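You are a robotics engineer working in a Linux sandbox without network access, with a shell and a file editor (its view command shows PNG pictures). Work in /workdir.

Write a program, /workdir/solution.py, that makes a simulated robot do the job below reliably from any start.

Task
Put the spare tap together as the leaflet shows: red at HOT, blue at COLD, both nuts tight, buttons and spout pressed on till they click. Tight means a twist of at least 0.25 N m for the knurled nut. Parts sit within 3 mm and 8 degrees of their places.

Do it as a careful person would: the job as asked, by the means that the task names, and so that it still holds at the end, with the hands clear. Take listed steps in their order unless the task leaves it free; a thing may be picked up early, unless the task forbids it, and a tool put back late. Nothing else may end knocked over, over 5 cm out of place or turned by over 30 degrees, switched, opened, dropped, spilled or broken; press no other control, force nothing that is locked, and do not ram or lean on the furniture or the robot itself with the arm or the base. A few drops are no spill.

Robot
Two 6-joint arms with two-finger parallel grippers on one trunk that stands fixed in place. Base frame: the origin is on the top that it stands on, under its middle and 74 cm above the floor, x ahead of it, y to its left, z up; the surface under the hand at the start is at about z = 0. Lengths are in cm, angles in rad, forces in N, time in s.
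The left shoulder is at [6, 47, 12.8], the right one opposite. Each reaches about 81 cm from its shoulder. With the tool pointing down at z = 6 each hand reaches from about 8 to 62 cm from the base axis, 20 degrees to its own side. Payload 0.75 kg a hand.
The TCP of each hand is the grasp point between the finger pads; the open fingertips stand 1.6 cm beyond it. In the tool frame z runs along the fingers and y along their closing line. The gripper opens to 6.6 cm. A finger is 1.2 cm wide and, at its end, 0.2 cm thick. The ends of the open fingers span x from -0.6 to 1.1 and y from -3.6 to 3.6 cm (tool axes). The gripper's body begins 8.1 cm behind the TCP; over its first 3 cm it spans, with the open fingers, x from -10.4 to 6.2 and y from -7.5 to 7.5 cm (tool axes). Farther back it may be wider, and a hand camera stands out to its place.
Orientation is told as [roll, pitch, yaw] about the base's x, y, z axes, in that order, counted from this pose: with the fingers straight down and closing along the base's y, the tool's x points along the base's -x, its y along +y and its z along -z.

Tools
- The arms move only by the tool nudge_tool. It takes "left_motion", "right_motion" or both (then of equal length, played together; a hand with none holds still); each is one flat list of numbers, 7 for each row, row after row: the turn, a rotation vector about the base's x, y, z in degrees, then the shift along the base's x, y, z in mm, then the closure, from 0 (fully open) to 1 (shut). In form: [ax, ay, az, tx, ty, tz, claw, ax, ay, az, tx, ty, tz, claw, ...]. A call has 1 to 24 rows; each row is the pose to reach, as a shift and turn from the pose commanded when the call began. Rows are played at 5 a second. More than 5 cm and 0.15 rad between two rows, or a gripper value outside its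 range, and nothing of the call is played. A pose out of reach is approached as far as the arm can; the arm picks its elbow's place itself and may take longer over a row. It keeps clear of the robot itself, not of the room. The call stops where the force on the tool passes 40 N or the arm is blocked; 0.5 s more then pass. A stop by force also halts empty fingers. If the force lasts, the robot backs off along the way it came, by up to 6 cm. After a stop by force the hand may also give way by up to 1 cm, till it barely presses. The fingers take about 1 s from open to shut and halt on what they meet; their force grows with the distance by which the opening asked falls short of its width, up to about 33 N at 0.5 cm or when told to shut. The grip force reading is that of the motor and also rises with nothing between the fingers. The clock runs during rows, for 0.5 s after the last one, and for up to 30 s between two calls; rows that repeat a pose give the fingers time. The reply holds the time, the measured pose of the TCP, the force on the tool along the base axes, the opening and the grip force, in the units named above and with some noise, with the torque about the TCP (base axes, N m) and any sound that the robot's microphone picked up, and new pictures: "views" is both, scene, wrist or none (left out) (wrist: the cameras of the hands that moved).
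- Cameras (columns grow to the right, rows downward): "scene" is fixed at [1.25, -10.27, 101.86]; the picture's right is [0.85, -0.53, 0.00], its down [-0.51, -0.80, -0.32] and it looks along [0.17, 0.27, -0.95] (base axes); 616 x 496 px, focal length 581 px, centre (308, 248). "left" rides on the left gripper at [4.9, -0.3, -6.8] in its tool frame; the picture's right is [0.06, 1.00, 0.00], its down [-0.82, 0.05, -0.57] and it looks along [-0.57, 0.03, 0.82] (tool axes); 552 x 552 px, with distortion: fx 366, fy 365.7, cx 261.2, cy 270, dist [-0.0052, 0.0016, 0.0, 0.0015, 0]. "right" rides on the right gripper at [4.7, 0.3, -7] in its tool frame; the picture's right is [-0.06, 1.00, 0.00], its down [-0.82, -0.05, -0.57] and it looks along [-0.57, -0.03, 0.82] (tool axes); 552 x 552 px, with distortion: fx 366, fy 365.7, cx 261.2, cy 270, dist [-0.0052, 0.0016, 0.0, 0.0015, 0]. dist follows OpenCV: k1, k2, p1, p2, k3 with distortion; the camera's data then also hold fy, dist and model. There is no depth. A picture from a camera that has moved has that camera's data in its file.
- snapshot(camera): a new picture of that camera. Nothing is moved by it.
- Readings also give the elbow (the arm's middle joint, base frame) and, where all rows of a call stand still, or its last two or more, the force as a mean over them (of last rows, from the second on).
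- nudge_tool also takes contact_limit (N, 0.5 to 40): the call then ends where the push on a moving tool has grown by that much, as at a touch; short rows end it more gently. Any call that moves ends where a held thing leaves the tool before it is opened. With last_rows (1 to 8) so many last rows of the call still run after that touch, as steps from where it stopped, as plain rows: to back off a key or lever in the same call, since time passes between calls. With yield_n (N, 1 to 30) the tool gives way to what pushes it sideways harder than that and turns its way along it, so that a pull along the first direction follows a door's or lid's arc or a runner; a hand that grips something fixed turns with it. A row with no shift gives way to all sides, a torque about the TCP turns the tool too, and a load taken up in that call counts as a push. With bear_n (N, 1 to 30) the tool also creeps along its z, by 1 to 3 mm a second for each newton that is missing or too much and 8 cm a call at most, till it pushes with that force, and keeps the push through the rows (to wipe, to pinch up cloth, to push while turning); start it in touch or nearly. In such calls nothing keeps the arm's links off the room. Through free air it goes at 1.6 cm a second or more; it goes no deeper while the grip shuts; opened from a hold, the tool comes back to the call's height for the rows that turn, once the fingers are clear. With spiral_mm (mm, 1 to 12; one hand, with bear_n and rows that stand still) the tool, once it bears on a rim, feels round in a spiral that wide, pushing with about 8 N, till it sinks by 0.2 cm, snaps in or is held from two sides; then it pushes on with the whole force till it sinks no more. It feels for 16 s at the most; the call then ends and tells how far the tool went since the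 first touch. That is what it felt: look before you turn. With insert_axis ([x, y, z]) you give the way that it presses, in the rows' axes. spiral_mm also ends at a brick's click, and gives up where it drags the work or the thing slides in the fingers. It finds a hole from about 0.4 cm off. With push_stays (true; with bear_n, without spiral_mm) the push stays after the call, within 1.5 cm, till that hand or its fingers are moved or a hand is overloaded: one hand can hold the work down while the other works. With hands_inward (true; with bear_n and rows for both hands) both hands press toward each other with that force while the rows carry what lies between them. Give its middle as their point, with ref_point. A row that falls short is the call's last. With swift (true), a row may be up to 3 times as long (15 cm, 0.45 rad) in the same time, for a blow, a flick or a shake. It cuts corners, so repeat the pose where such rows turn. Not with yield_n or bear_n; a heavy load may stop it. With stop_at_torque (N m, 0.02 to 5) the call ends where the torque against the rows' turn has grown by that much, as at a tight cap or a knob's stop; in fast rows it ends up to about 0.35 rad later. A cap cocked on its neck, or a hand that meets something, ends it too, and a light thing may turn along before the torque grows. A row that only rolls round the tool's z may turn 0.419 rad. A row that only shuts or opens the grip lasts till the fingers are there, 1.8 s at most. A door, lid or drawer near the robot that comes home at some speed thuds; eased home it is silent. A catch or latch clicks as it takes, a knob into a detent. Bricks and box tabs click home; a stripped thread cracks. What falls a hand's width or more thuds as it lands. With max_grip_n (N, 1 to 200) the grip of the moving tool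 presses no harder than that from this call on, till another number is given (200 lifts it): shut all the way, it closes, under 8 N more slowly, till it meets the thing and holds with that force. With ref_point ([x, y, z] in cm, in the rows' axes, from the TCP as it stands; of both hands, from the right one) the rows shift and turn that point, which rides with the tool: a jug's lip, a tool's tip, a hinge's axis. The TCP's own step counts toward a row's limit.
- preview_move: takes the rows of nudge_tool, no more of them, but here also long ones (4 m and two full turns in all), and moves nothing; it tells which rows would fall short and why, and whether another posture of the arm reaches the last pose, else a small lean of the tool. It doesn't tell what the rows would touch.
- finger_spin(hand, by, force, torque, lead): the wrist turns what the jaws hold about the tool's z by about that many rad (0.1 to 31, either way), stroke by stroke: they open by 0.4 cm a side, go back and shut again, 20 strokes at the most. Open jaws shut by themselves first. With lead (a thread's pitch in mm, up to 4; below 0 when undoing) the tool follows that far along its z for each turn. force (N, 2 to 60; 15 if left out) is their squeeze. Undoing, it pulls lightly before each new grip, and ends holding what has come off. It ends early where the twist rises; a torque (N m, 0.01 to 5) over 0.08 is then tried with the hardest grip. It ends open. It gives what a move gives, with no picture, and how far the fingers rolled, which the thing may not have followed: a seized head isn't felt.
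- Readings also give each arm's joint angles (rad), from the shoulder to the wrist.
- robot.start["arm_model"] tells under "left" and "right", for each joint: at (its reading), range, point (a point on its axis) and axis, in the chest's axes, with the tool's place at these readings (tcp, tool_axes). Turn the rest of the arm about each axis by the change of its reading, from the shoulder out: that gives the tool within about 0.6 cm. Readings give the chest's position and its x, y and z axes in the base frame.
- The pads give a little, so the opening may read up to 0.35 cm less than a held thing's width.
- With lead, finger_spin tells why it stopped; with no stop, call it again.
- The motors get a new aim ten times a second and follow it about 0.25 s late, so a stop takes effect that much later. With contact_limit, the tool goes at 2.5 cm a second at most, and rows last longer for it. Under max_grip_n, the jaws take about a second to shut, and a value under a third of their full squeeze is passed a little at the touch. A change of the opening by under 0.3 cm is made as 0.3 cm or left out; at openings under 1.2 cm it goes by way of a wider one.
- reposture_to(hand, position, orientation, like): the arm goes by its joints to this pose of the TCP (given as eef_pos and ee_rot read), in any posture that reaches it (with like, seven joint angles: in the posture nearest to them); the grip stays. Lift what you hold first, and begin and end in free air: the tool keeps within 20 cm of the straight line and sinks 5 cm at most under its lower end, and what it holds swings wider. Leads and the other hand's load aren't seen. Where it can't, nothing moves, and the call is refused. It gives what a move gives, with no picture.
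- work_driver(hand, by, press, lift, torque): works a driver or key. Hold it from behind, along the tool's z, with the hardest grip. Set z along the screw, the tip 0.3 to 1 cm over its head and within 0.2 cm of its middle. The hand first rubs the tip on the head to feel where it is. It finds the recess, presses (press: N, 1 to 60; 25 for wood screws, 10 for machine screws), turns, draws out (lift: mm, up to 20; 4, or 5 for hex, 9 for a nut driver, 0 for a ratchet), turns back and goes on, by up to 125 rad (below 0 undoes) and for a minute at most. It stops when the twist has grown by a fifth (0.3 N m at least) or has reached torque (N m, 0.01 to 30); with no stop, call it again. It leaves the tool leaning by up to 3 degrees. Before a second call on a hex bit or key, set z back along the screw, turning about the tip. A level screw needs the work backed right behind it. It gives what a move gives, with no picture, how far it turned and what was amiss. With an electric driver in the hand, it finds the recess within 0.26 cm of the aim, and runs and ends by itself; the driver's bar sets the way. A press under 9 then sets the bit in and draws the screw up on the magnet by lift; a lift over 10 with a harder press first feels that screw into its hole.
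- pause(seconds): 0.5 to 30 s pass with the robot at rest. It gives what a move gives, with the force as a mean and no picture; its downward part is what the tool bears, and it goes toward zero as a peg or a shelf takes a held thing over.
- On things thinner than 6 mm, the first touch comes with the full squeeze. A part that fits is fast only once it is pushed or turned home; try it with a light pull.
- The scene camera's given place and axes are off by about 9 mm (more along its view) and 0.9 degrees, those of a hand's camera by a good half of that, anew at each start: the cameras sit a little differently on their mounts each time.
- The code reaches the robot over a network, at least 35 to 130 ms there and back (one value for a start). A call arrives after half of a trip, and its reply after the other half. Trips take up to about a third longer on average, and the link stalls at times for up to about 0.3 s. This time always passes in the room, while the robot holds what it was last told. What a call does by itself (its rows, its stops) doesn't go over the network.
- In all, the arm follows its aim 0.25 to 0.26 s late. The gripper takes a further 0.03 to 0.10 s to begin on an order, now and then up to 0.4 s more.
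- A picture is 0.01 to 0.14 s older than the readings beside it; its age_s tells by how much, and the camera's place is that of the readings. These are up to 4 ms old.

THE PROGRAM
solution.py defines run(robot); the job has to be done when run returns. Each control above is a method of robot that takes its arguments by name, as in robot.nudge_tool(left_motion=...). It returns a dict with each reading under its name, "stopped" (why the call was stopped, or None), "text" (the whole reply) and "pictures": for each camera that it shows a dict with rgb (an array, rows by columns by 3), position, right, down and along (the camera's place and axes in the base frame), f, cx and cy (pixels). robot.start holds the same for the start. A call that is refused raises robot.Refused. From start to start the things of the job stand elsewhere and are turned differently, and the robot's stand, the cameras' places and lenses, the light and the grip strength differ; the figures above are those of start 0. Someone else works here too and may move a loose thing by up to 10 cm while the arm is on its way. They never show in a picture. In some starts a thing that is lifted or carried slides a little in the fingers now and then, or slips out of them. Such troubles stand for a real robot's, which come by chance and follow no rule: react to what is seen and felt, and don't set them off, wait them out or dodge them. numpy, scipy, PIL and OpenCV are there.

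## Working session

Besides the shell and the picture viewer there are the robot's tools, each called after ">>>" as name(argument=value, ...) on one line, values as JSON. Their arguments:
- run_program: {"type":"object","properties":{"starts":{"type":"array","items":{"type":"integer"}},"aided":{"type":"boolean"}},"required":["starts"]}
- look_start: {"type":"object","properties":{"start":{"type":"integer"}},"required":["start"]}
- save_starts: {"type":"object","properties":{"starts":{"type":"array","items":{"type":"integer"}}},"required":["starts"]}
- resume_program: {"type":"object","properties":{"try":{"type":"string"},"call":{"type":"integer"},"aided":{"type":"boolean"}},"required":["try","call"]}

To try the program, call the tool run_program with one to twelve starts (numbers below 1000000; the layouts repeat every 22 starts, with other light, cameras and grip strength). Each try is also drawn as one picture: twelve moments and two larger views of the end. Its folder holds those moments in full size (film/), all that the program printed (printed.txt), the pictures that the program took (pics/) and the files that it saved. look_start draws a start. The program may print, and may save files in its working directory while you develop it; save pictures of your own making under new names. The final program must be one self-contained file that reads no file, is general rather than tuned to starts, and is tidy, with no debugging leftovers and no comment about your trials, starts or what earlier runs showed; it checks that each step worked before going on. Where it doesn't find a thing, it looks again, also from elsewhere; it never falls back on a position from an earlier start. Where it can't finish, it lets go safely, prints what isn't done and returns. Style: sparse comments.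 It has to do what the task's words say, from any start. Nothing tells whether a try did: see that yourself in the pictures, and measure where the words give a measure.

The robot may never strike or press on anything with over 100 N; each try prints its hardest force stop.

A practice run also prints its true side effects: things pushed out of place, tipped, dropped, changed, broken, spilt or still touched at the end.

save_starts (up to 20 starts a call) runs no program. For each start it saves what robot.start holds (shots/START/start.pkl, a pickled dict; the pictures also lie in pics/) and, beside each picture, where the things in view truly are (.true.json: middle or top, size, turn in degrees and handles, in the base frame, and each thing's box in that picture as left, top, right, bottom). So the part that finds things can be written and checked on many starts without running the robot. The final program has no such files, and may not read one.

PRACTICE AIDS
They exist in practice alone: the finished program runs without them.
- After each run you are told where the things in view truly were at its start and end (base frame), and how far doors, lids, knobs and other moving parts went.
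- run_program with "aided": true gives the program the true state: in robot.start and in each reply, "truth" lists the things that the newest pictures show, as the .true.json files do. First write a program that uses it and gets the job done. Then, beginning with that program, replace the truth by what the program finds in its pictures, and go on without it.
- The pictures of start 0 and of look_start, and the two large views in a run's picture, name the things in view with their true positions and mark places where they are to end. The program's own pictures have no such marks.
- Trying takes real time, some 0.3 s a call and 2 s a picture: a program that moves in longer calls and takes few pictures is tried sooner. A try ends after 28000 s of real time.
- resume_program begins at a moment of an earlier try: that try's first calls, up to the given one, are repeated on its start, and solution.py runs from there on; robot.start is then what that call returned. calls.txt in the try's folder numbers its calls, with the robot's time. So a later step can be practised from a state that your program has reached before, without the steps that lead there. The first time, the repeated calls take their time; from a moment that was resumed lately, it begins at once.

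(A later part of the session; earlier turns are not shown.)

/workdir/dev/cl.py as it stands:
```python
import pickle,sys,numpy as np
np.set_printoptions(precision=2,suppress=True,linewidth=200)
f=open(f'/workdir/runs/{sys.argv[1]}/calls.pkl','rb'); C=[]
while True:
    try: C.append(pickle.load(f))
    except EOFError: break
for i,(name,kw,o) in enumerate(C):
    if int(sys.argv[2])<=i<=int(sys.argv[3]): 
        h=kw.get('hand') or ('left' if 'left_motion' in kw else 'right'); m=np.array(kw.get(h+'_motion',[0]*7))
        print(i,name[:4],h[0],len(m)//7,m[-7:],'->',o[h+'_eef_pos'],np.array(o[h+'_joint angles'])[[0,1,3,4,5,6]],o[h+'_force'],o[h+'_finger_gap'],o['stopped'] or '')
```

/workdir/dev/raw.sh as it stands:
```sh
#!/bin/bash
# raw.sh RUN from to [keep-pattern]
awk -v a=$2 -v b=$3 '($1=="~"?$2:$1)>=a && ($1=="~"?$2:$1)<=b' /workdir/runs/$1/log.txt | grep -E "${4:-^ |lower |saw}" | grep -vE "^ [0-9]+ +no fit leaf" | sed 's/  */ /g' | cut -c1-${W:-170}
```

```bash
cd /workdir; dev/raw.sh 022_start88 640 686 '^ |route' | grep -v "no fit\|saw\|TEXT\|TROUBLE" | cut -c1-160; python dev/cl.py 022_start88 662 672 | cut -c1-190;  python dev/cl.py 022_start75 662 670 | cut -c1-190; python dev/cl.py 022_start75 738 746 | cut -c1-190; python dev/cl.py 022_start75 779 792 | cut -c1-190
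```

```text
 645 lowered flange [-0.2 -0.72 1.34 -0.01 0.21 -0.05] [-0.6 -0.8 15.5]
 646 refind best 206 q 0.97 plain 204 q 0.96
 646 held True [-0.05 -0.02 1.09 -0.26 1.19 -0.25] 5.33 q 0.96
 651 placed flange True [-0.89 -0.56 0.22 -0.26 -2.02 0.11]
 651 CHECKPOINT 11
 651 plan spout [ 9.02 -21.05 2.51] 34 19 cost 0.8 ('left', 0, array([34.94, 5.17, 5.28]), 0, True)
~ 651 left route [0, np.int32(10), np.int32(1)] leeway 0 1 [ 9.58 -17.75 14.83]
 661 pick spout left [ 0.17 0.06 -0.44 -0.14 0.24 0.01] [-0.4 9.2 -1. ]
 662 gap 4.07 33.0
 665 held True [ 0.95 -0.05 0.74 -0.26 0.47 -0.02] 4.07 q 0.91
~ 665 left route [0, np.int32(7), np.int32(1)] leeway 0 1 [30.56 5.13 19.01]
~ 668 left route [0, np.int32(7), np.int32(1)] leeway 0 1 [30.56 5.13 19.01]
~ 671 left route [0, np.int32(9), np.int32(1)] leeway 0 2 [30.56 5.13 19.01]
~ 674 left route [0, np.int32(6), np.int32(1)] leeway 0 1 [30.56 5.13 19.01]
~ 676 left route [0, np.int32(6), np.int32(1)] leeway 0 3 [30.56 5.13 19.01]
~ 678 left route [0, np.int32(6), np.int32(1)] leeway 0 3 [30.56 5.13 19.01]
~ 681 left route [0, np.int32(14), np.int32(1)] leeway 0 1 [30.56 5.13 19.01]
~ 683 left route [0, np.int32(7), np.int32(1)] leeway 0 1 [30.56 5.13 19.01]
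 684 GAVE UP the arm was stopped
~ 685 left route [0, np.int32(1)] leeway 0 0 [16.46 -7.3 11.75]
662 nudg l 7 [0. 0. 0. 0. 0. 0. 1.] -> [8.63, -22.97, 7.82] [ 1.48  0.99  0.6   0.23  0.93 -0.37] [-1.0, 7.7, -0.2] 4.07 
663 nudg l 7 [-2.04  0.1  -0.03 -0.51 -3.57 39.03  1.  ] -> [8.54, -23.27, 10.62] [ 1.48  1.01  0.48  0.22  1.02 -0.35] [0.0, -2.1, -2.8] 4.07 
664 nudg l 5 [-3.82 -0.34 -0.   -0.33  3.76 50.92  1.  ] -> [8.48, -23.19, 10.85] [ 1.48  1.    0.47  0.22  1.03 -0.34] [0.9, -5.8, -8.2] 4.07 
665 nudg l 1 [0. 0. 0. 0. 0. 0. 1.] -> [8.47, -23.18, 10.91] [ 1.48  1.    0.47  0.22  1.03 -0.34] [0.0, -5.4, -8.4] 4.07 
666 nudg l 20 [ 33.51  36.82  92.2  217.88 284.16  43.06   1.  ] -> [11.79, -20.97, 7.91] [ 1.44  1.    0.54  0.2   1.1  -0.19] [-1.2, 12.8, -2.7] 4.07 stopped in row 5 (left hand): the arm 
667 nudg l 13 [ -8.4   -1.01  -0.03  -0.24  -1.75 102.68   1.  ] -> [11.56, -21.77, 13.93] [ 1.44  0.99  0.38  0.2   1.17 -0.19] [0.4, -1.0, -6.5] 4.07 
668 repo l 1 [0 0 0 0 0 0 0] -> [11.61, -22.01, 14.49] [ 1.44  0.99  0.38  0.2   1.16 -0.19] [1.0, -4.7, -8.3] 4.07 
669 nudg l 19 [ 32.28  32.91  83.7  187.13 269.37  11.14   1.  ] -> [15.29, -19.31, 9.42] [ 1.38  1.    0.47  0.17  1.23 -0.02] [0.4, -3.3, -4.1] 4.07 stopped in row 5 (left hand): the arm w
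670 nudg l 10 [-7.53 -0.99 -0.05 -1.12 -1.47 77.02  1.  ] -> [15.41, -19.73, 10.7] [ 1.38  0.99  0.44  0.19  1.23 -0.01] [5.2, -26.9, -5.4] 4.07 
671 repo l 1 [0 0 0 0 0 0 0] -> [15.51, -19.91, 11.07] [ 1.38  0.99  0.44  0.19  1.22 -0.01] [4.3, -16.1, -5.1] 4.07 
672 nudg l 18 [ 27.01  24.23  72.97 148.16 252.51  47.05   1.  ] -> [18.47, -16.58, 7.99] [1.33 0.99 0.51 0.17 1.32 0.16] [-2.0, 10.8, -6.0] 4.07 stopped in row 5 (left hand): the arm was bl
662 nudg r 2 [-0.83  1.03  0.   -3.49 -2.8  -6.86  0.16] -> [49.49, -10.54, 3.47] [0.68 0.98 0.62 0.06 1.61 1.61] [2.1, 1.8, -1.6] 5.56 
663 nudg r 2 [ 0.93 -1.5  -0.05  5.18  3.19  4.64  0.16] -> [49.88, -10.3, 3.89] [0.68 0.98 0.61 0.06 1.6  1.61] [-1.1, -1.5, -2.4] 5.56 
664 nudg r 7 [-0.  0. -0.  0.  0.  0.  1.] -> [49.97, -10.24, 3.98] [0.68 0.98 0.6  0.06 1.6  1.61] [-1.4, 0.3, 0.0] 4.08 
665 nudg r 7 [-0.45  0.53  0.29 -0.63 -0.59 17.83  1.  ] -> [50.11, -10.22, 7.14] [0.68 0.99 0.49 0.05 1.7  1.6 ] [-10.0, -7.8, -7.4] 4.08 
666 nudg r 5 [ 2.69 -3.36  0.02 -1.74 -1.41 52.09  1.  ] -> [49.55, -10.55, 5.89] [0.68 0.98 0.54 0.05 1.69 1.6 ] [4.3, 3.1, -2.8] 4.08 stopped in row 5 (right hand): the arm was blocked; th
667 nudg r 11 [ 4.39 -5.46  0.1   2.08  1.62 79.1   1.  ] -> [49.88, -10.26, 11.22] [0.68 0.94 0.45 0.05 1.75 1.61] [-0.1, -0.4, -7.8] 4.08 
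668 repo r 1 [0 0 0 0 0 0 0] -> [50.08, -10.18, 12.07] [0.68 0.92 0.46 0.05 1.74 1.61] [11.8, 8.7, -2.9] 4.08 
669 nudg r 22 [  -2.46   -6.59  103.18 -340.08  127.06  -50.01    1.  ] -> [47.02, -10.07, 11.51] [0.72 0.9  0.52 0.05 1.8  1.62] [4.4, 3.4, -2.1] 4.08 stopped in row 6 (right hand): the arm
670 repo r 1 [0 0 0 0 0 0 0] -> [47.14, -9.99, 11.91] [0.71 0.89 0.53 0.05 1.79 1.62] [0.4, 0.7, -8.0] 4.08 
738 nudg r 1 [-0.  0. -0.  0.  0.  0.  1.] -> [18.03, -6.14, 10.17] [ 0.96  0.47  1.55  0.73  1.52 -2.2 ] [-0.1, 0.7, -8.5] 4.08 
739 nudg r 24 [ -68.7    48.29 -118.27  134.33  116.32   33.62    1.  ] -> [31.28, 5.7, 14.48] [0.93 0.66 1.01 0.65 1.27 0.48] [-6.7, -7.2, -5.8] 4.08 
740 nudg r 15 [ -5.81  57.78 -82.95  93.83  56.75  19.04   1.  ] -> [40.74, 11.54, 15.71] [0.9  0.83 0.71 0.59 1.   2.3 ] [-8.0, -9.7, -6.4] 4.08 
741 nudg r 1 [ 0. -0.  0.  0.  0.  0.  1.] -> [40.78, 11.56, 15.72] [0.9  0.84 0.7  0.59 1.   2.3 ] [-7.8, -8.1, -6.2] 4.08 
742 nudg r 6 [  6.08  -1.58  -0.33  -4.53 -45.05   7.15   1.  ] -> [40.35, 9.56, 10.49] [0.88 0.78 0.99 0.72 0.85 2.1 ] [-7.0, -8.2, -3.8] 4.08 stopped in row 6 (right hand): the arm was blo
743 nudg r 14 [  4.92  -3.1   -0.2   -0.92   0.99 105.94   1.  ] -> [40.84, 10.34, 15.14] [0.88 0.78 0.84 0.66 0.95 2.22] [5.4, 5.6, -9.0] 4.08 
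744 repo r 1 [0 0 0 0 0 0 0] -> [40.9, 10.39, 15.45] [0.88 0.78 0.83 0.66 0.95 2.22] [1.4, 1.1, -8.3] 4.08 
745 nudg r 24 [  33.33 -110.93  120.01 -185.47 -103.65  -33.69    1.  ] -> [36.92, 8.93, 10.33] [0.9  0.77 0.97 0.67 1.   1.59] [-6.4, -7.7, -4.7] 4.08 stopped in row 8 (right hand): the arm
746 nudg r 13 [  4.85  -2.79  -0.12  -1.34   1.3  101.95   1.  ] -> [37.68, 9.69, 17.0] [0.9  0.76 0.79 0.62 1.11 1.71] [1.1, 0.8, -8.6] 4.08 
779 nudg r 12 [ -4.21  49.   -64.09  79.87  42.35   7.13   1.  ] -> [40.35, 11.54, 15.89] [0.9  0.84 0.69 0.58 1.03 2.3 ] [-3.6, -4.9, -4.3] 4.08 
780 nudg r 1 [ 0. -0.  0.  0.  0.  0.  1.] -> [40.39, 11.56, 15.9] [0.9  0.84 0.69 0.58 1.03 2.3 ] [-0.6, -0.7, -3.5] 4.08 
781 nudg r 6 [  1.38  -0.94  -0.4   -2.96 -44.09   9.07   1.  ] -> [40.16, 9.71, 10.67] [0.88 0.81 0.9  0.65 0.94 2.19] [-6.9, -8.6, -4.9] 4.08 stopped in row 6 (right hand): the force on th
782 nudg r 19 [ 2.34 -0.91  0.17 -0.01  3.51 81.99  1.  ] -> [40.42, 10.37, 17.22] [0.88 0.82 0.67 0.59 1.09 2.33] [-1.7, -0.7, -6.4] 4.08 
783 repo r 1 [0 0 0 0 0 0 0] -> [40.51, 10.48, 17.87] [0.88 0.82 0.66 0.59 1.1  2.32] [5.1, 5.8, -5.5] 4.08 
784 nudg r 4 [ -3.42   1.02  -0.21   0.71  13.12 -61.29   1.  ] -> [40.15, 11.39, 15.7] [0.9  0.84 0.69 0.58 1.04 2.31] [2.0, 1.1, -2.7] 4.08 
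785 nudg r 1 [ 0. -0.  0.  0.  0.  0.  1.] -> [40.15, 11.39, 15.65] [0.9  0.84 0.69 0.58 1.04 2.31] [1.1, -0.1, -3.2] 4.08 
786 nudg r 5 [-17.74  -1.35   0.57  -0.48 -40.03 -11.85   1.  ] -> [40.45, 7.19, 14.39] [0.91 0.93 0.43 0.32 1.41 2.47] [-7.0, -10.2, -7.0] 4.08 
787 nudg r 5 [ 2.12 -1.26  0.2  -3.67 -2.83 24.6   1.  ] -> [40.25, 7.24, 12.58] [0.91 0.93 0.49 0.32 1.38 2.45] [12.6, 16.8, -2.8] 4.08 
788 nudg r 1 [ 0.  0. -0.  0.  0.  0.  1.] -> [40.21, 7.28, 12.42] [0.91 0.93 0.5  0.32 1.37 2.45] [12.6, 17.3, -3.4] 4.08 
789 nudg r 2 [ 0.42 -0.42  0.02 -0.18 -0.55  3.6   1.  ] -> [40.19, 7.28, 11.76] [0.91 0.93 0.52 0.32 1.35 2.45] [17.3, 22.9, -2.7] 4.08 
790 nudg r 2 [ 0.49 -0.53 -0.3  -0.17 -1.56  9.68  1.  ] -> [40.2, 7.27, 11.5] [0.91 0.93 0.53 0.32 1.35 2.45] [22.4, 28.5, -2.5] 4.08 
791 nudg r 3 [ 0.76 -0.62 -0.02 -0.93 -1.39 11.65  1.  ] -> [40.18, 7.27, 11.49] [0.91 0.93 0.53 0.32 1.35 2.45] [0.1, 1.9, -3.0] 4.08 stopped in row 1 (right hand): the arm was blocked; the
792 nudg r 16 [  8.78  -5.58   0.09  -7.28  -4.49 124.29   1.  ] -> [40.16, 7.32, 20.32] [0.91 0.92 0.28 0.33 1.48 2.49] [1.0, 1.5, -7.2] 4.08 
```

```bash
cd /workdir; cat dev/jl.py; python dev/jl.py 022_start75 737 744; dev/raw.sh 022_start75 737 743 '^ |route' | grep -v "no fit\|saw" | cut -c1-160
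```

```text
import pickle,sys,numpy as np,glob,os
sys.path.insert(0,'/workdir/dev')
src=''.join(open(f'/workdir/dev/src/{f}').read() for f in ('a_geom.py','d_kin.py')); exec(src)
np.set_printoptions(precision=1,suppress=True,linewidth=220)
def calls(r):
    f=open(f'/workdir/runs/{r}/calls.pkl','rb'); out=[]
    while True:
        try: out.append(pickle.load(f))
        except EOFError: return out
def series(r):
    C=calls(r); st=C[0][2]; ch={h:Chain(st,h) for h in('left','right')}; cmd={}; out=[]
    told=lambda o,h: pose(o[h+'_eef_pos'],Rotation.from_euler('xyz',o[h+'_ee_rot']).as_matrix()@DOWN)
    q={h:ch[h].joints(told(st,h)) for h in ch}
    for i,(name,kw,o) in enumerate(C[1:],1):
        h=kw.get('hand') or ('left' if 'left_motion' in kw else 'right' if 'right_motion' in kw else None)
        if h is None: continue
        before=cmd.get(h)
        if name=='reposture_to': cmd[h]=pose(kw['position'],Rotation.from_euler('xyz',kw['orientation']).as_matrix()@DOWN)
        elif name=='nudge_tool' and h in cmd:
            r_=np.array(kw[h+'_motion'][-7:]); cmd[h]=pose(cmd[h][:3,3]+r_[3:6]/10,rot(rad(r_[:3]))@cmd[h][:3,:3])
        if o['stopped'] or 'out of reach' in o['text']: cmd.pop(h,None)
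        qn=ch[h].joints(told(o,h))
        if h in cmd and before is not None:
            out.append(dict(i=i,h=h,q=qn,dq=qn-q[h],aim=ch[h].joints(cmd[h]),daim=ch[h].joints(cmd[h])-ch[h].joints(before),F=np.array(o[h+'_force']),rows=len(kw.get(h+'_motion',[]))//7,ch=ch[h],t=o['t'],gap=o[h+'_finger_gap']))
        q[h]=qn
    return out
if __name__=='__main__':
    for s in series(sys.argv[1]):
        if int(sys.argv[2])<=s['i']<=int(sys.argv[3]): print(s['i'],s['h'][0],s['rows'],'daim',s['daim']*1e3,'dq',s['dq']*1e3,'lag',(s['q']-s['aim'])*1e3,'F',s['F'])
737 r 3 daim [ -0.  -33.5 -24.4  -5.7  43.9  35. ] dq [ -1.5 -35.6 -20.1  -0.4  43.7  34.9] lag [ -0.9  49.9  23.4 -10.3  -8.4  -0.4] F [-0.5  0.1 -9.3]
738 r 1 daim [0. 0. 0. 0. 0. 0.] dq [-0.4 -0.4 -0.4  0.4  0.   0.2] lag [-1.3 49.5 23.  -9.9 -8.4 -0.1] F [-0.1  0.7 -8.5]
739 r 24 daim [ -43.3  218.7 -536.2  -91.  -264.5 2697.2] dq [ -39.4  185.1 -537.6  -88.9 -251.4 2681. ] lag [  2.5  15.9  21.5  -7.7   4.8 -16.4] F [-6.7 -7.2 -5.8]
740 r 15 daim [ -26.6  178.1 -308.1  -63.7 -269.8 1812.4] dq [ -28.2  181.7 -303.4  -56.7 -271.2 1812.7] lag [  1.   19.4  26.2  -0.8   3.4 -16.1] F [-8.  -9.7 -6.4]
741 r 1 daim [ 0.  0.  0.  0. -0. -0.] dq [ 0.1  1.5 -3.1 -1.7  0.2  3.1] lag [  1.   20.9  23.1  -2.5   3.7 -12.9] F [-7.8 -8.1 -6.2]
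 738 refind best 53 q 0.73 plain 52 q 0.72
 738 held True [-0.2 -0.11 -0.24 -0.15 0.15 -0.14] 4.08 q 0.72
~ 738 right route [0, np.int32(5), np.int32(1)] leeway 0 2 [40.26 11.6 15.41]
 741 refind best 51 q 0.66 plain 15 q 0.39
 741 held True [ 0.3 0.07 -0.12 0.03 -4.83 -0.01] 4.08 q 0.66
 742 TEXT nudge_tool ['stopped in row 6 (right hand): the arm was blocked; the commanded pose is now the measured one']
 742 TROUBLE the arm was stopped
```

```bash
cd /workdir; ls; ls dev dev/src; wc -l dev/src/*.py; ls runs | tail -30
```

```text
dev
pics
runs
shots
solution.py
start0
dev:
CK
N
an.py
ba.py
build.py
ck.py
cl.py
data1.py
deckobs.pkl
ed.py
exp2.py
explib.py
fit_spout.py
fit_stands.py
hc.py
hc2.py
hcal.py
hooks.py
hq.pkl
hq.py
hq2.py
hq3.py
hq4.py
hset.pkl
hset.py
hv.py
hv2.py
jl.py
kin.py
layouts.json
lg.sh
lib.py
mk.sh
mock.py
models_dev.py
mont.py
raw.sh
score.py
self.pkl
spout.pkl
src
src_017
src_019
src_020
src_021
st2.py
st3.py
stat.py
t1.py
t10.py
t11.py
t12.py
t13.py
t14.py
t2.py
t20.py
t21.py
t22.py
t23.py
t24.py
t25.py
t26.py
t27.py
t28.py
t29.py
t3.py
t30.py
t31.py
t4.py
t5.py
t6.py
t7.py
t8.py
t9.py
x_nut.py
x_self.py
x_survey.py

dev/src:
a_geom.py
b_models.py
c_view.py
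d_kin.py
e_arm.py
f_world.py
g_motion.py
h_plan.py
i_job.py
   205 dev/src/a_geom.py
   135 dev/src/b_models.py
   290 dev/src/c_view.py
    61 dev/src/d_kin.py
   312 dev/src/e_arm.py
   291 dev/src/f_world.py
   195 dev/src/g_motion.py
   157 dev/src/h_plan.py
   440 dev/src/i_job.py
  2086 total
020_start71
020_start72
020_start73
020_start74
020_start75
020_start76
021_start66
021_start68
021_start75
021_start77
021_start78
021_start79
021_start80
021_start81
021_start82
021_start83
021_start84
021_start85
022_start68
022_start75
022_start76
022_start80
022_start81
022_start83
022_start85
022_start88
022_start89
022_start91
022_start94
022_start95
```

```bash
cd /workdir; cat dev/src/d_kin.py dev/src/e_arm.py
```

```text
# -------------------------------------------------------------- kinematics

DOWN = np.diag([-1.0, 1, -1])
SPIN = np.eye(6)[5]


class Chain:
    """One arm's links, from the robot's own arm model. Joints: waist, shoulder, elbow, roll, wrist, spin."""

    def __init__(self, start, hand):
        model, used = start["arm_model"][hand], [0, 1, 3, 4, 5, 6]
        chest = pose(start["chest position"], np.array(start["chest axes"]).T)
        point = apply(chest, np.array(model["point"])[used])
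        self.shoulder = point[1]
        self.upper, self.fore = norm(point[2] - point[1]), norm(point[4] - point[2])
        self.hand = norm(apply(chest, model["tcp"]) - point[4])
        self.side = 1 if hand == "left" else -1
        rise = np.arcsin((point[2, 2] - point[1, 2]) / self.upper)
        if (point[2] - point[1])[:2] @ (point[4] - point[1])[:2] < 0:
            rise = np.pi - rise
        self.crank = np.pi / 2 - rise - model["at"][1]
        limits = np.array(model["range"])[used]
        self.low, self.high = limits[:, 0], limits[:, 1]

    def frames(self, q):
        """Tool pose, and a point and the axis of each joint."""
        A = rot(EZ * q[0])
        B = A @ rot(EY * (q[1] + self.crank - np.pi / 2))
        C = A @ rot(EY * (q[1] + q[2] - np.pi / 2))
        D = C @ rot(EX * q[3])
        E = D @ rot(EY * q[4])
        elbow = self.shoulder + B[:, 0] * self.upper
        wrist = elbow + C[:, 0] * self.fore
        R = E @ rot(EX * q[5]) @ np.array([[0, 0, 1.0], [0, 1, 0], [-1, 0, 0]])
        points = np.array([self.shoulder, self.shoulder, elbow, wrist, wrist, wrist])
        return pose(wrist + E[:, 0] * self.hand, R), points, np.array([EZ, A[:, 1], A[:, 1], C[:, 0], D[:, 1], E[:, 0]])

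    def tool(self, q):
        return self.frames(q)[0]

    def jacobian(self, q):
        """Shift and turn of the TCP, in base axes, for each joint."""
        T, points, axes = self.frames(q)
        return np.vstack([np.cross(axes, T[:3, 3] - points).T, axes.T])

    def stretch(self, T):
        return norm(T[:3, 3] - T[:3, 2] * self.hand - self.shoulder)

    def joints(self, T):
        w = T[:3, 3] - T[:3, 2] * self.hand - self.shoulder
        a, b = self.upper, self.fore
        d = np.clip(norm(w), 5, a + b - 1e-3)
        waist = np.arctan2(w[1], w[0])
        rise = np.arctan2(w[2], np.hypot(w[0], w[1])) + np.arccos((a * a + d * d - b * b) / (2 * a * d))
        bend = np.pi - np.arccos((a * a + b * b - d * d) / (2 * a * b))
        M = (rot(EZ * waist) @ rot(EY * (bend - rise))).T @ T[:3, :3]
        wrist, roll = np.arccos(np.clip(M[0, 2], -1, 1)), np.arctan2(M[1, 2], -M[2, 2])
        N = (rot(EX * roll) @ rot(EY * wrist)).T @ M
        return np.array([waist, np.pi / 2 - rise - self.crank, bend + self.crank, roll, wrist, np.arctan2(N[2, 1], N[1, 1])])


class Filter:
    """Extended Kalman filter over the errors of the arms and the poses of the things."""

    def __init__(self):
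        self.P, self.nodes = np.zeros((0, 0)), []

    def add(self, node, cov):
        node.slot = np.arange(len(cov)) + len(self.P)
        self.P = block_diag(self.P, cov)
        self.nodes.append(node)

    def remove(self, node):
        self.P = np.delete(np.delete(self.P, node.slot, 0), node.slot, 1)
        self.nodes.remove(node)
        for other in self.nodes:
            other.slot = other.slot - len(node.slot) * (other.slot[0] > node.slot[0])

    def loosen(self, slot, cov, keep=1.0):
        self.P[slot, :] *= keep
        self.P[:, slot] *= keep
        self.P[np.ix_(slot, slot)] += cov

    def rows(self, node, J):
        out = np.zeros((6, len(self.P)))
        out[:, node.slot] = J
        return out

    def correct(self, J, info, gradient):
        PJ = self.P @ J.T
        K = PJ @ np.linalg.inv(np.eye(6) + info @ J @ PJ)
        step = K @ gradient
        self.P -= K @ info @ PJ.T
        self.P = (self.P + self.P.T) / 2
        for node in self.nodes:
            node.amend(step[node.slot])


# --------------------------------------------------------------------- arm

class Trouble(Exception):
    """A step did not go as planned and may be tried again."""


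class Arm:
    """One arm: where its tool truly is, and how to get it somewhere despite the friction in its joints.

    The errors are six joint offsets, the sag of two joints, a shift of the base, a twist of the tool,
    and a small twist that holds only near the present posture.
    """

    DRIFT = spread(0.04, 0.13)
    JITTER = np.array([1.0, 2.0, 1.5, 1.0, 1.3, 1.3]) * 1e-3
    LAG = np.array([[3, 47, 15, 2, 4, 3], [-4, 4, -1, -2, -5, -3]]) * 1e-3  # behind the aim, moving down and up in angle
    GIVE = np.array([0, 0.065, 0.06, 0.25, 0.25, 0.25]) * 1e-3  # rad for each N cm

    def __init__(self, robot, hand, kalman):
        self.robot, self.hand, self.kalman = robot, hand, kalman
        self.chain = Chain(robot.start, hand)
        self.error = np.zeros(23)
        kalman.add(self, block_diag(np.diag(np.r_[[0.04] * 6, 0.01, 0.01, [0.35] * 3] ** 2), spread(0.05, 0.3), self.DRIFT))
        self.lag, self.bias, self.way = self.LAG.copy(), np.zeros(6), np.zeros(6, int)
        self.q = self.mount = self.balance = self.held = None
        self.read(robot.start)
        self.aim, self.synced = self.q, False
        self.claw, self.clicks, self.mount_quality = 0.0, 0, -1.0
        self.home = self.chain.joints(pose((23, 50 * self.chain.side, 26), DOWN))

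    def read(self, reply):
        hand = self.hand
        self.reply = reply
        self.told = pose(reply[hand + "_eef_pos"], Rotation.from_euler("xyz", reply[hand + "_ee_rot"]).as_matrix() @ DOWN)
        q = self.chain.joints(self.told)
        if self.q is not None:
            keep = np.exp(-norm((q - self.q) * [4, 4, 3, 2, 2, 1]))
            self.kalman.loosen(self.slot[17:], (1 - keep ** 2) * self.DRIFT, keep)
            self.error[17:] *= keep
        self.q, self.gap = q, reply[hand + "_finger_gap"]
        self.force = np.array(reply.get(hand + "_mean force", reply[hand + "_force"]), float)
        self.twist = reply[hand + "_moment"][2]
        return reply

    def loads(self, q):
        upper, fore = np.sin(q[1] + self.chain.crank), np.sin(q[1] + q[2])
        return 0.6 * (upper + fore), fore

    def offsets(self, q):
        return self.error[:6] + np.r_[0, self.error[6:8] * self.loads(q), 0, 0, 0]

    def pose(self, q=None):
        q = self.q if q is None else q
        return shifted(self.chain.tool(q + self.offsets(q)), self.error[8:11]) @ twist(self.error[11:17] + self.error[17:])

    def solve(self, T):
        q = self.chain.joints(shifted(T @ inv(twist(self.error[11:17] + self.error[17:])), -self.error[8:11]))
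        return q - self.offsets(q - self.error[:6])

    def own_room(self, T):
        """How far the hand keeps from this arm's own turret."""
        points = apply(T, OPEN_HAND) - self.chain.shoulder
        return (norm(points[:, :2], axis=1) + np.maximum(points[:, 2] - 4.2, 0)).min() - 10.5

    def bend(self, q):
        return min(q[2], q[2] + self.offsets(q)[2]) - self.chain.crank

    def slack(self, T):
        """How far the nearest joint stays from its limit, in rad; below 0 where the pose is out of reach."""
        q, chain = self.solve(T), self.chain
        return min((q - chain.low).min() - 0.04, (chain.high - q).min() - 0.04, self.bend(q) - 0.2, q[4] - 0.35,
                   0.06 * (self.own_room(T) - 1.7))

    def eased(self, T):
        """The pose T, leaning outward about the fingertips as far as it takes to bring it within reach."""
        tip = apply(T, PINCH)
        axis = unit(np.cross(tip - self.chain.shoulder, EZ))
        leaned = (pose(tip) @ turn(axis, lean) @ pose(-tip) @ T for lean in (0, 1.5, 3, 5, 8))
        return next((W for W in leaned if self.slack(W) > 0.03), T)

    def camera(self):
        return self.pose() @ self.mount

    def jacobian(self):
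        own, J = adjoint(pose(R=self.pose()[:3, :3].T)), self.chain.jacobian(self.q)
        return self.kalman.rows(self, np.c_[own @ J, own @ J[:, 1:3] * self.loads(self.q), own[:, :3], np.eye(6), np.eye(6)])

    def amend(self, step):
        self.error += step

    def load_scale(self, q):
        return np.array([1, 0.1 + 0.95 * max(self.loads(q)[0], 0.1), 1, 1, 1, 1])

    def burden(self, q, way):
        """How far each joint gives under the spout, the one part that is heavy enough to count."""
        if self.held is None or self.held.kind is not SPOUT:
            return 0.0
        T, points, axes = self.chain.frames(q)
        levers = np.cross(apply(T @ self.held.local, SPOUT_BALANCE) - points, axes)[:, 2]
        return SPOUT_WEIGHT * levers * self.GIVE * (1 - way * [0, 0.4, 0.4, 0, 0, 0])

    def aim_for(self, q, way):
        """The aim that brings each joint to q when it comes that way, or leaves it at rest where the way is 0."""
        share = (way + 1) / 2
        return q - self.bias - self.burden(q, way) - (self.lag[0] * (1 - share) + self.lag[1] * share) * self.load_scale(q)

    def learn(self, moved):
        """Take in how far these joints truly lag. After a stop it is the aim itself that is in doubt."""
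        surplus = moved * (self.aim_for(self.q, self.way) - self.aim)
        if self.synced:
            self.bias = np.clip(self.bias + 0.45 * surplus, -0.03, 0.03)
            self.lag[(self.way > 0).astype(int), range(6)] += 0.15 * surplus
            self.lag = np.clip(self.lag, self.LAG - 0.006, self.LAG + 0.006)
        else:
            self.aim = self.aim + 0.7 * surplus

    def call(self, control, **arguments):
        try:
            reply = self.read(getattr(self.robot, control)(**arguments))
        except self.robot.Refused:
            raise Trouble("a move was refused")
        heard = " ".join(line for line in reply["text"].splitlines() if "heard" in line)
        self.clicks += ("snap" in heard or "click" in heard) - ("pop" in heard)
        if reply["stopped"] or "out of reach" in reply["text"]:
            self.aim, self.synced = self.q, False
            raise Trouble("the arm was stopped")

    def play(self, aims, views="none", **options):
        """Run rows through these joint aims."""
        for first in range(0, len(aims), 24):
            part, origin, rows = aims[first:first + 24], self.chain.tool(self.aim), []
            for aim in part:
                T = self.chain.tool(aim)
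                rows += [*np.degrees(rotvec(T @ inv(origin))), *(10 * (T - origin)[:3, 3]), self.claw]
            self.call("nudge_tool", **{self.hand + "_motion": [float(v) for v in rows]}, views=views, **options)
            self.aim = part[-1]

    def steps(self, a, b, pace):
        poses = [self.chain.tool(a + (b - a) * s) for s in np.linspace(0, 1, 5)]
        rows = 4 * max(max(distance(A, B) / pace, angle(A, B) / 7.5) for A, B in zip(poses, poses[1:]))
        return list(np.linspace(a, b, int(np.ceil(max(rows, 0.1))) + 1)[1:])

    def follow(self, path, pace=3.5, **options):
        """Go through these joint angles, aiming past each by what the friction holds back."""
        aims, q, run = [self.aim], self.q, np.zeros(6)
        self.bias = self.bias * (0.5 if norm(path[-1] - q) > 0.5 else 1)
        for goal in path:
            moving = np.abs(goal - q) > 0.002
            way = np.where(moving, np.sign(goal - q), self.way).astype(int)
            turning, self.way = way != self.way, way
            taken_up = aims[-1] + 0.85 * turning * (self.aim_for(q, way) - aims[-1])
            for aim in [taken_up] * int(turning.any()) + [np.where(moving, self.aim_for(goal, way), aims[-1])]:
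                aims += self.steps(aims[-1], np.clip(aim, self.chain.low + 0.01, self.chain.high - 0.01), pace)
            run = run * ~turning + moving * np.abs(goal - q)
            q = np.where(moving, goal, q)
        self.play(aims[1:] + aims[-1:], **options)
        self.learn(run > 0.015)

    def relax(self, sinking=False):
        """Aim where the joints stand, so that the tool pushes nowhere and, if asked, follows a downward pull freely."""
        self.way, self.bias = np.array([0, sinking, 0, 0, 0, 0], int), np.zeros(6)
        self.play(self.steps(self.aim, self.aim_for(self.q, self.way), 2.0))

    def spin(self, by, torque):
        """Turn the last joint alone, as the stop on torque takes its axis from the first row. True if it meets that torque."""
        aim, self.way[5] = self.aim + by * SPIN, 1
        try:
            self.play(self.steps(self.aim, aim, 2.0) + [aim], stop_at_torque=torque)
        except Trouble:
            if "torque" not in str(self.reply["stopped"]):
                raise
            return True
        return self.twist > torque

    def glide(self, T, pace=2.0, **options):
        """Move the tool along a straight line."""
        start = self.pose()
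        count = int(max(distance(start, T) / 2, angle(start, T) / 7)) + 1
        self.follow([self.solve(blend(start, T, (k + 1) / count)) for k in range(count)], pace, **options)

    def sync(self):
        """Rows count from the commanded pose; this makes it known again. Only for free air."""
        self.way = np.array([0, -1, -1, 0, 0, 0])
        aim = self.aim_for(self.q, self.way)
        T = self.chain.tool(aim)
        self.call("reposture_to", hand=self.hand, position=[float(v) for v in T[:3, 3]],
                  orientation=[float(v) for v in Rotation.from_matrix(T[:3, :3] @ DOWN).as_euler("xyz")],
                  like=self.reply[self.hand + "_joint angles"])
        self.aim, self.synced = aim, True

    def adjust(self, T, point, tolerance):
        """One correction toward T, made with those joints whose sticking does least harm. False if none helps."""
        now = self.pose()
        at = apply(now, point)
        miss = np.r_[apply(T, point) - at, rotvec(T @ inv(now))] / tolerance
        J = self.chain.jacobian(self.q)
        J[:3] += np.cross(J[3:].T, at - now[:3, 3]).T
        J /= tolerance[:, None]
        best, best_step = miss @ miss - 0.5, None
        for used in map(np.array, itertools.product((False, True), repeat=6)):
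            A, step = J[:, used], np.zeros(6)
            step[used] = np.linalg.solve(A.T @ A + 100 * np.eye(used.sum()), A.T @ miss)
            turning = np.sign(step) != self.way
            jitter = used * (self.JITTER + turning * 0.1 * (self.lag[0] - self.lag[1]))
            cost = ((miss - J @ step) ** 2).sum() + 0.5 * ((J * jitter) ** 2).sum()
            if cost < best:
                best, best_step = cost, step
        if best_step is None:
            return False
        before = self.q  #D
        used = best_step != 0
        self.way = way = np.where(used, np.sign(best_step), self.way).astype(int)
        least = np.maximum(0.3 * np.abs(best_step), 0.0007)
        aim = self.aim + used * way * np.maximum((self.aim_for(self.q + best_step, way) - self.aim) * way, least)
        self.play(self.steps(self.aim, aim, 1.0) + [aim])
        note(self.hand, "adjust", miss * tolerance * [10, 10, 10, 57, 57, 57], "want", best_step * 1e3, "got", (self.q - before) * 1e3, "lag", (self.q - self.aim) * 1e3, self.force, level=2)  #D
        self.learn(used)
        return True

    def settle(self, T, point=PINCH, side=0.05, height=0.15, degrees=0.7, tries=6):
        """Bring a point of the tool to where it is at T. Returns how far off it stays."""
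        tolerance = np.r_[side, side, height, [rad(degrees)] * 3]
        for _ in range(tries):
            if not self.adjust(T, point, tolerance):
                break
        return norm(apply(T, point) - apply(self.pose(), point))

    def lower(self, T, push, beyond=0.0, step=0.4):
        """Go down to T and a little beyond, till the push has grown by so much or it clicks. Returns the height still left."""
        start = self.pose()
        depth, change = start[2, 3] - T[2, 3], self.solve(shifted(T, -beyond * EZ)) - self.q
        moving = np.abs(change) > 0.004
        moving[1] = True
        change[1] = max(change[1], 1e-3)
        resting = self.aim_for(self.q, np.zeros(6))
        free = self.force[2] if self.way[1] > 0 else 5.0
        self.way = (np.sign(change) * moving).astype(int)
        gone, clicks = 0.0, self.clicks
        while gone < depth + beyond - 0.01:
            pushing = self.force[2] - free > 3
            gone = min(gone + (0.25 if pushing else step), depth + beyond)
            goal = shifted(blend(start, T, np.clip(gone / max(depth, 0.01), 0, 1)), -EZ * max(gone - depth, 0))
            aim = np.where(moving, self.aim_for(self.solve(goal), self.way), resting)
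            self.play(self.steps(self.aim, aim, 0.6) + [aim])
            note(self.hand, "lower %.2f of %.2f" % (gone, depth), (self.pose() - T)[:3, 3], "F", self.force, "gap", self.gap, level=2)  #D
            if self.force[2] - free > push or self.clicks > clicks:
                break
        return self.pose()[2, 3] - T[2, 3]

    def set_gap(self, gap, rows=4, **options):
        self.claw = float(np.clip(1 - gap / FULL_GAP, 0, 1))
        self.play([self.aim] * rows, **options)

    def find_mount(self, view):
        """Work out where the camera truly sits from the outline of the open fingers."""
        told, model = inv(view.told) @ self.told, finger_model(self.gap, -2.5)
        for offset in sorted(itertools.product(np.linspace(-1.2, 1.2, 9), np.linspace(-0.9, 0.9, 7), (-0.7, 0, 0.7)), key=norm):
            found = fit(view, model, told, spread([0.42, 0.3, 0.52], 0.3), reaches=(20, 12, 5, 3), start=told @ pose(offset))
            if found.quality > self.mount_quality + 0.01:
                self.mount, self.mount_quality = inv(found.T), found.quality
            if self.mount_quality > 0.95:
                break
        note(self.hand, "mount", untwist(told @ self.mount), self.mount_quality)  #D

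    def picture(self):
        self.play([self.aim], views="wrist")
        picture = self.reply["pictures"].get(self.hand) or self.robot.snapshot(camera=self.hand)["pictures"][self.hand]
        self.balance = table_colour(picture["rgb"], self.balance)
        view = View(picture, self.balance)
        if self.mount_quality < 0.93 and self.claw == 0:
            self.find_mount(view)
        view.blocked = view.mask(finger_model(self.gap), inv(self.mount), 3).astype(np.float32)
        return view
```

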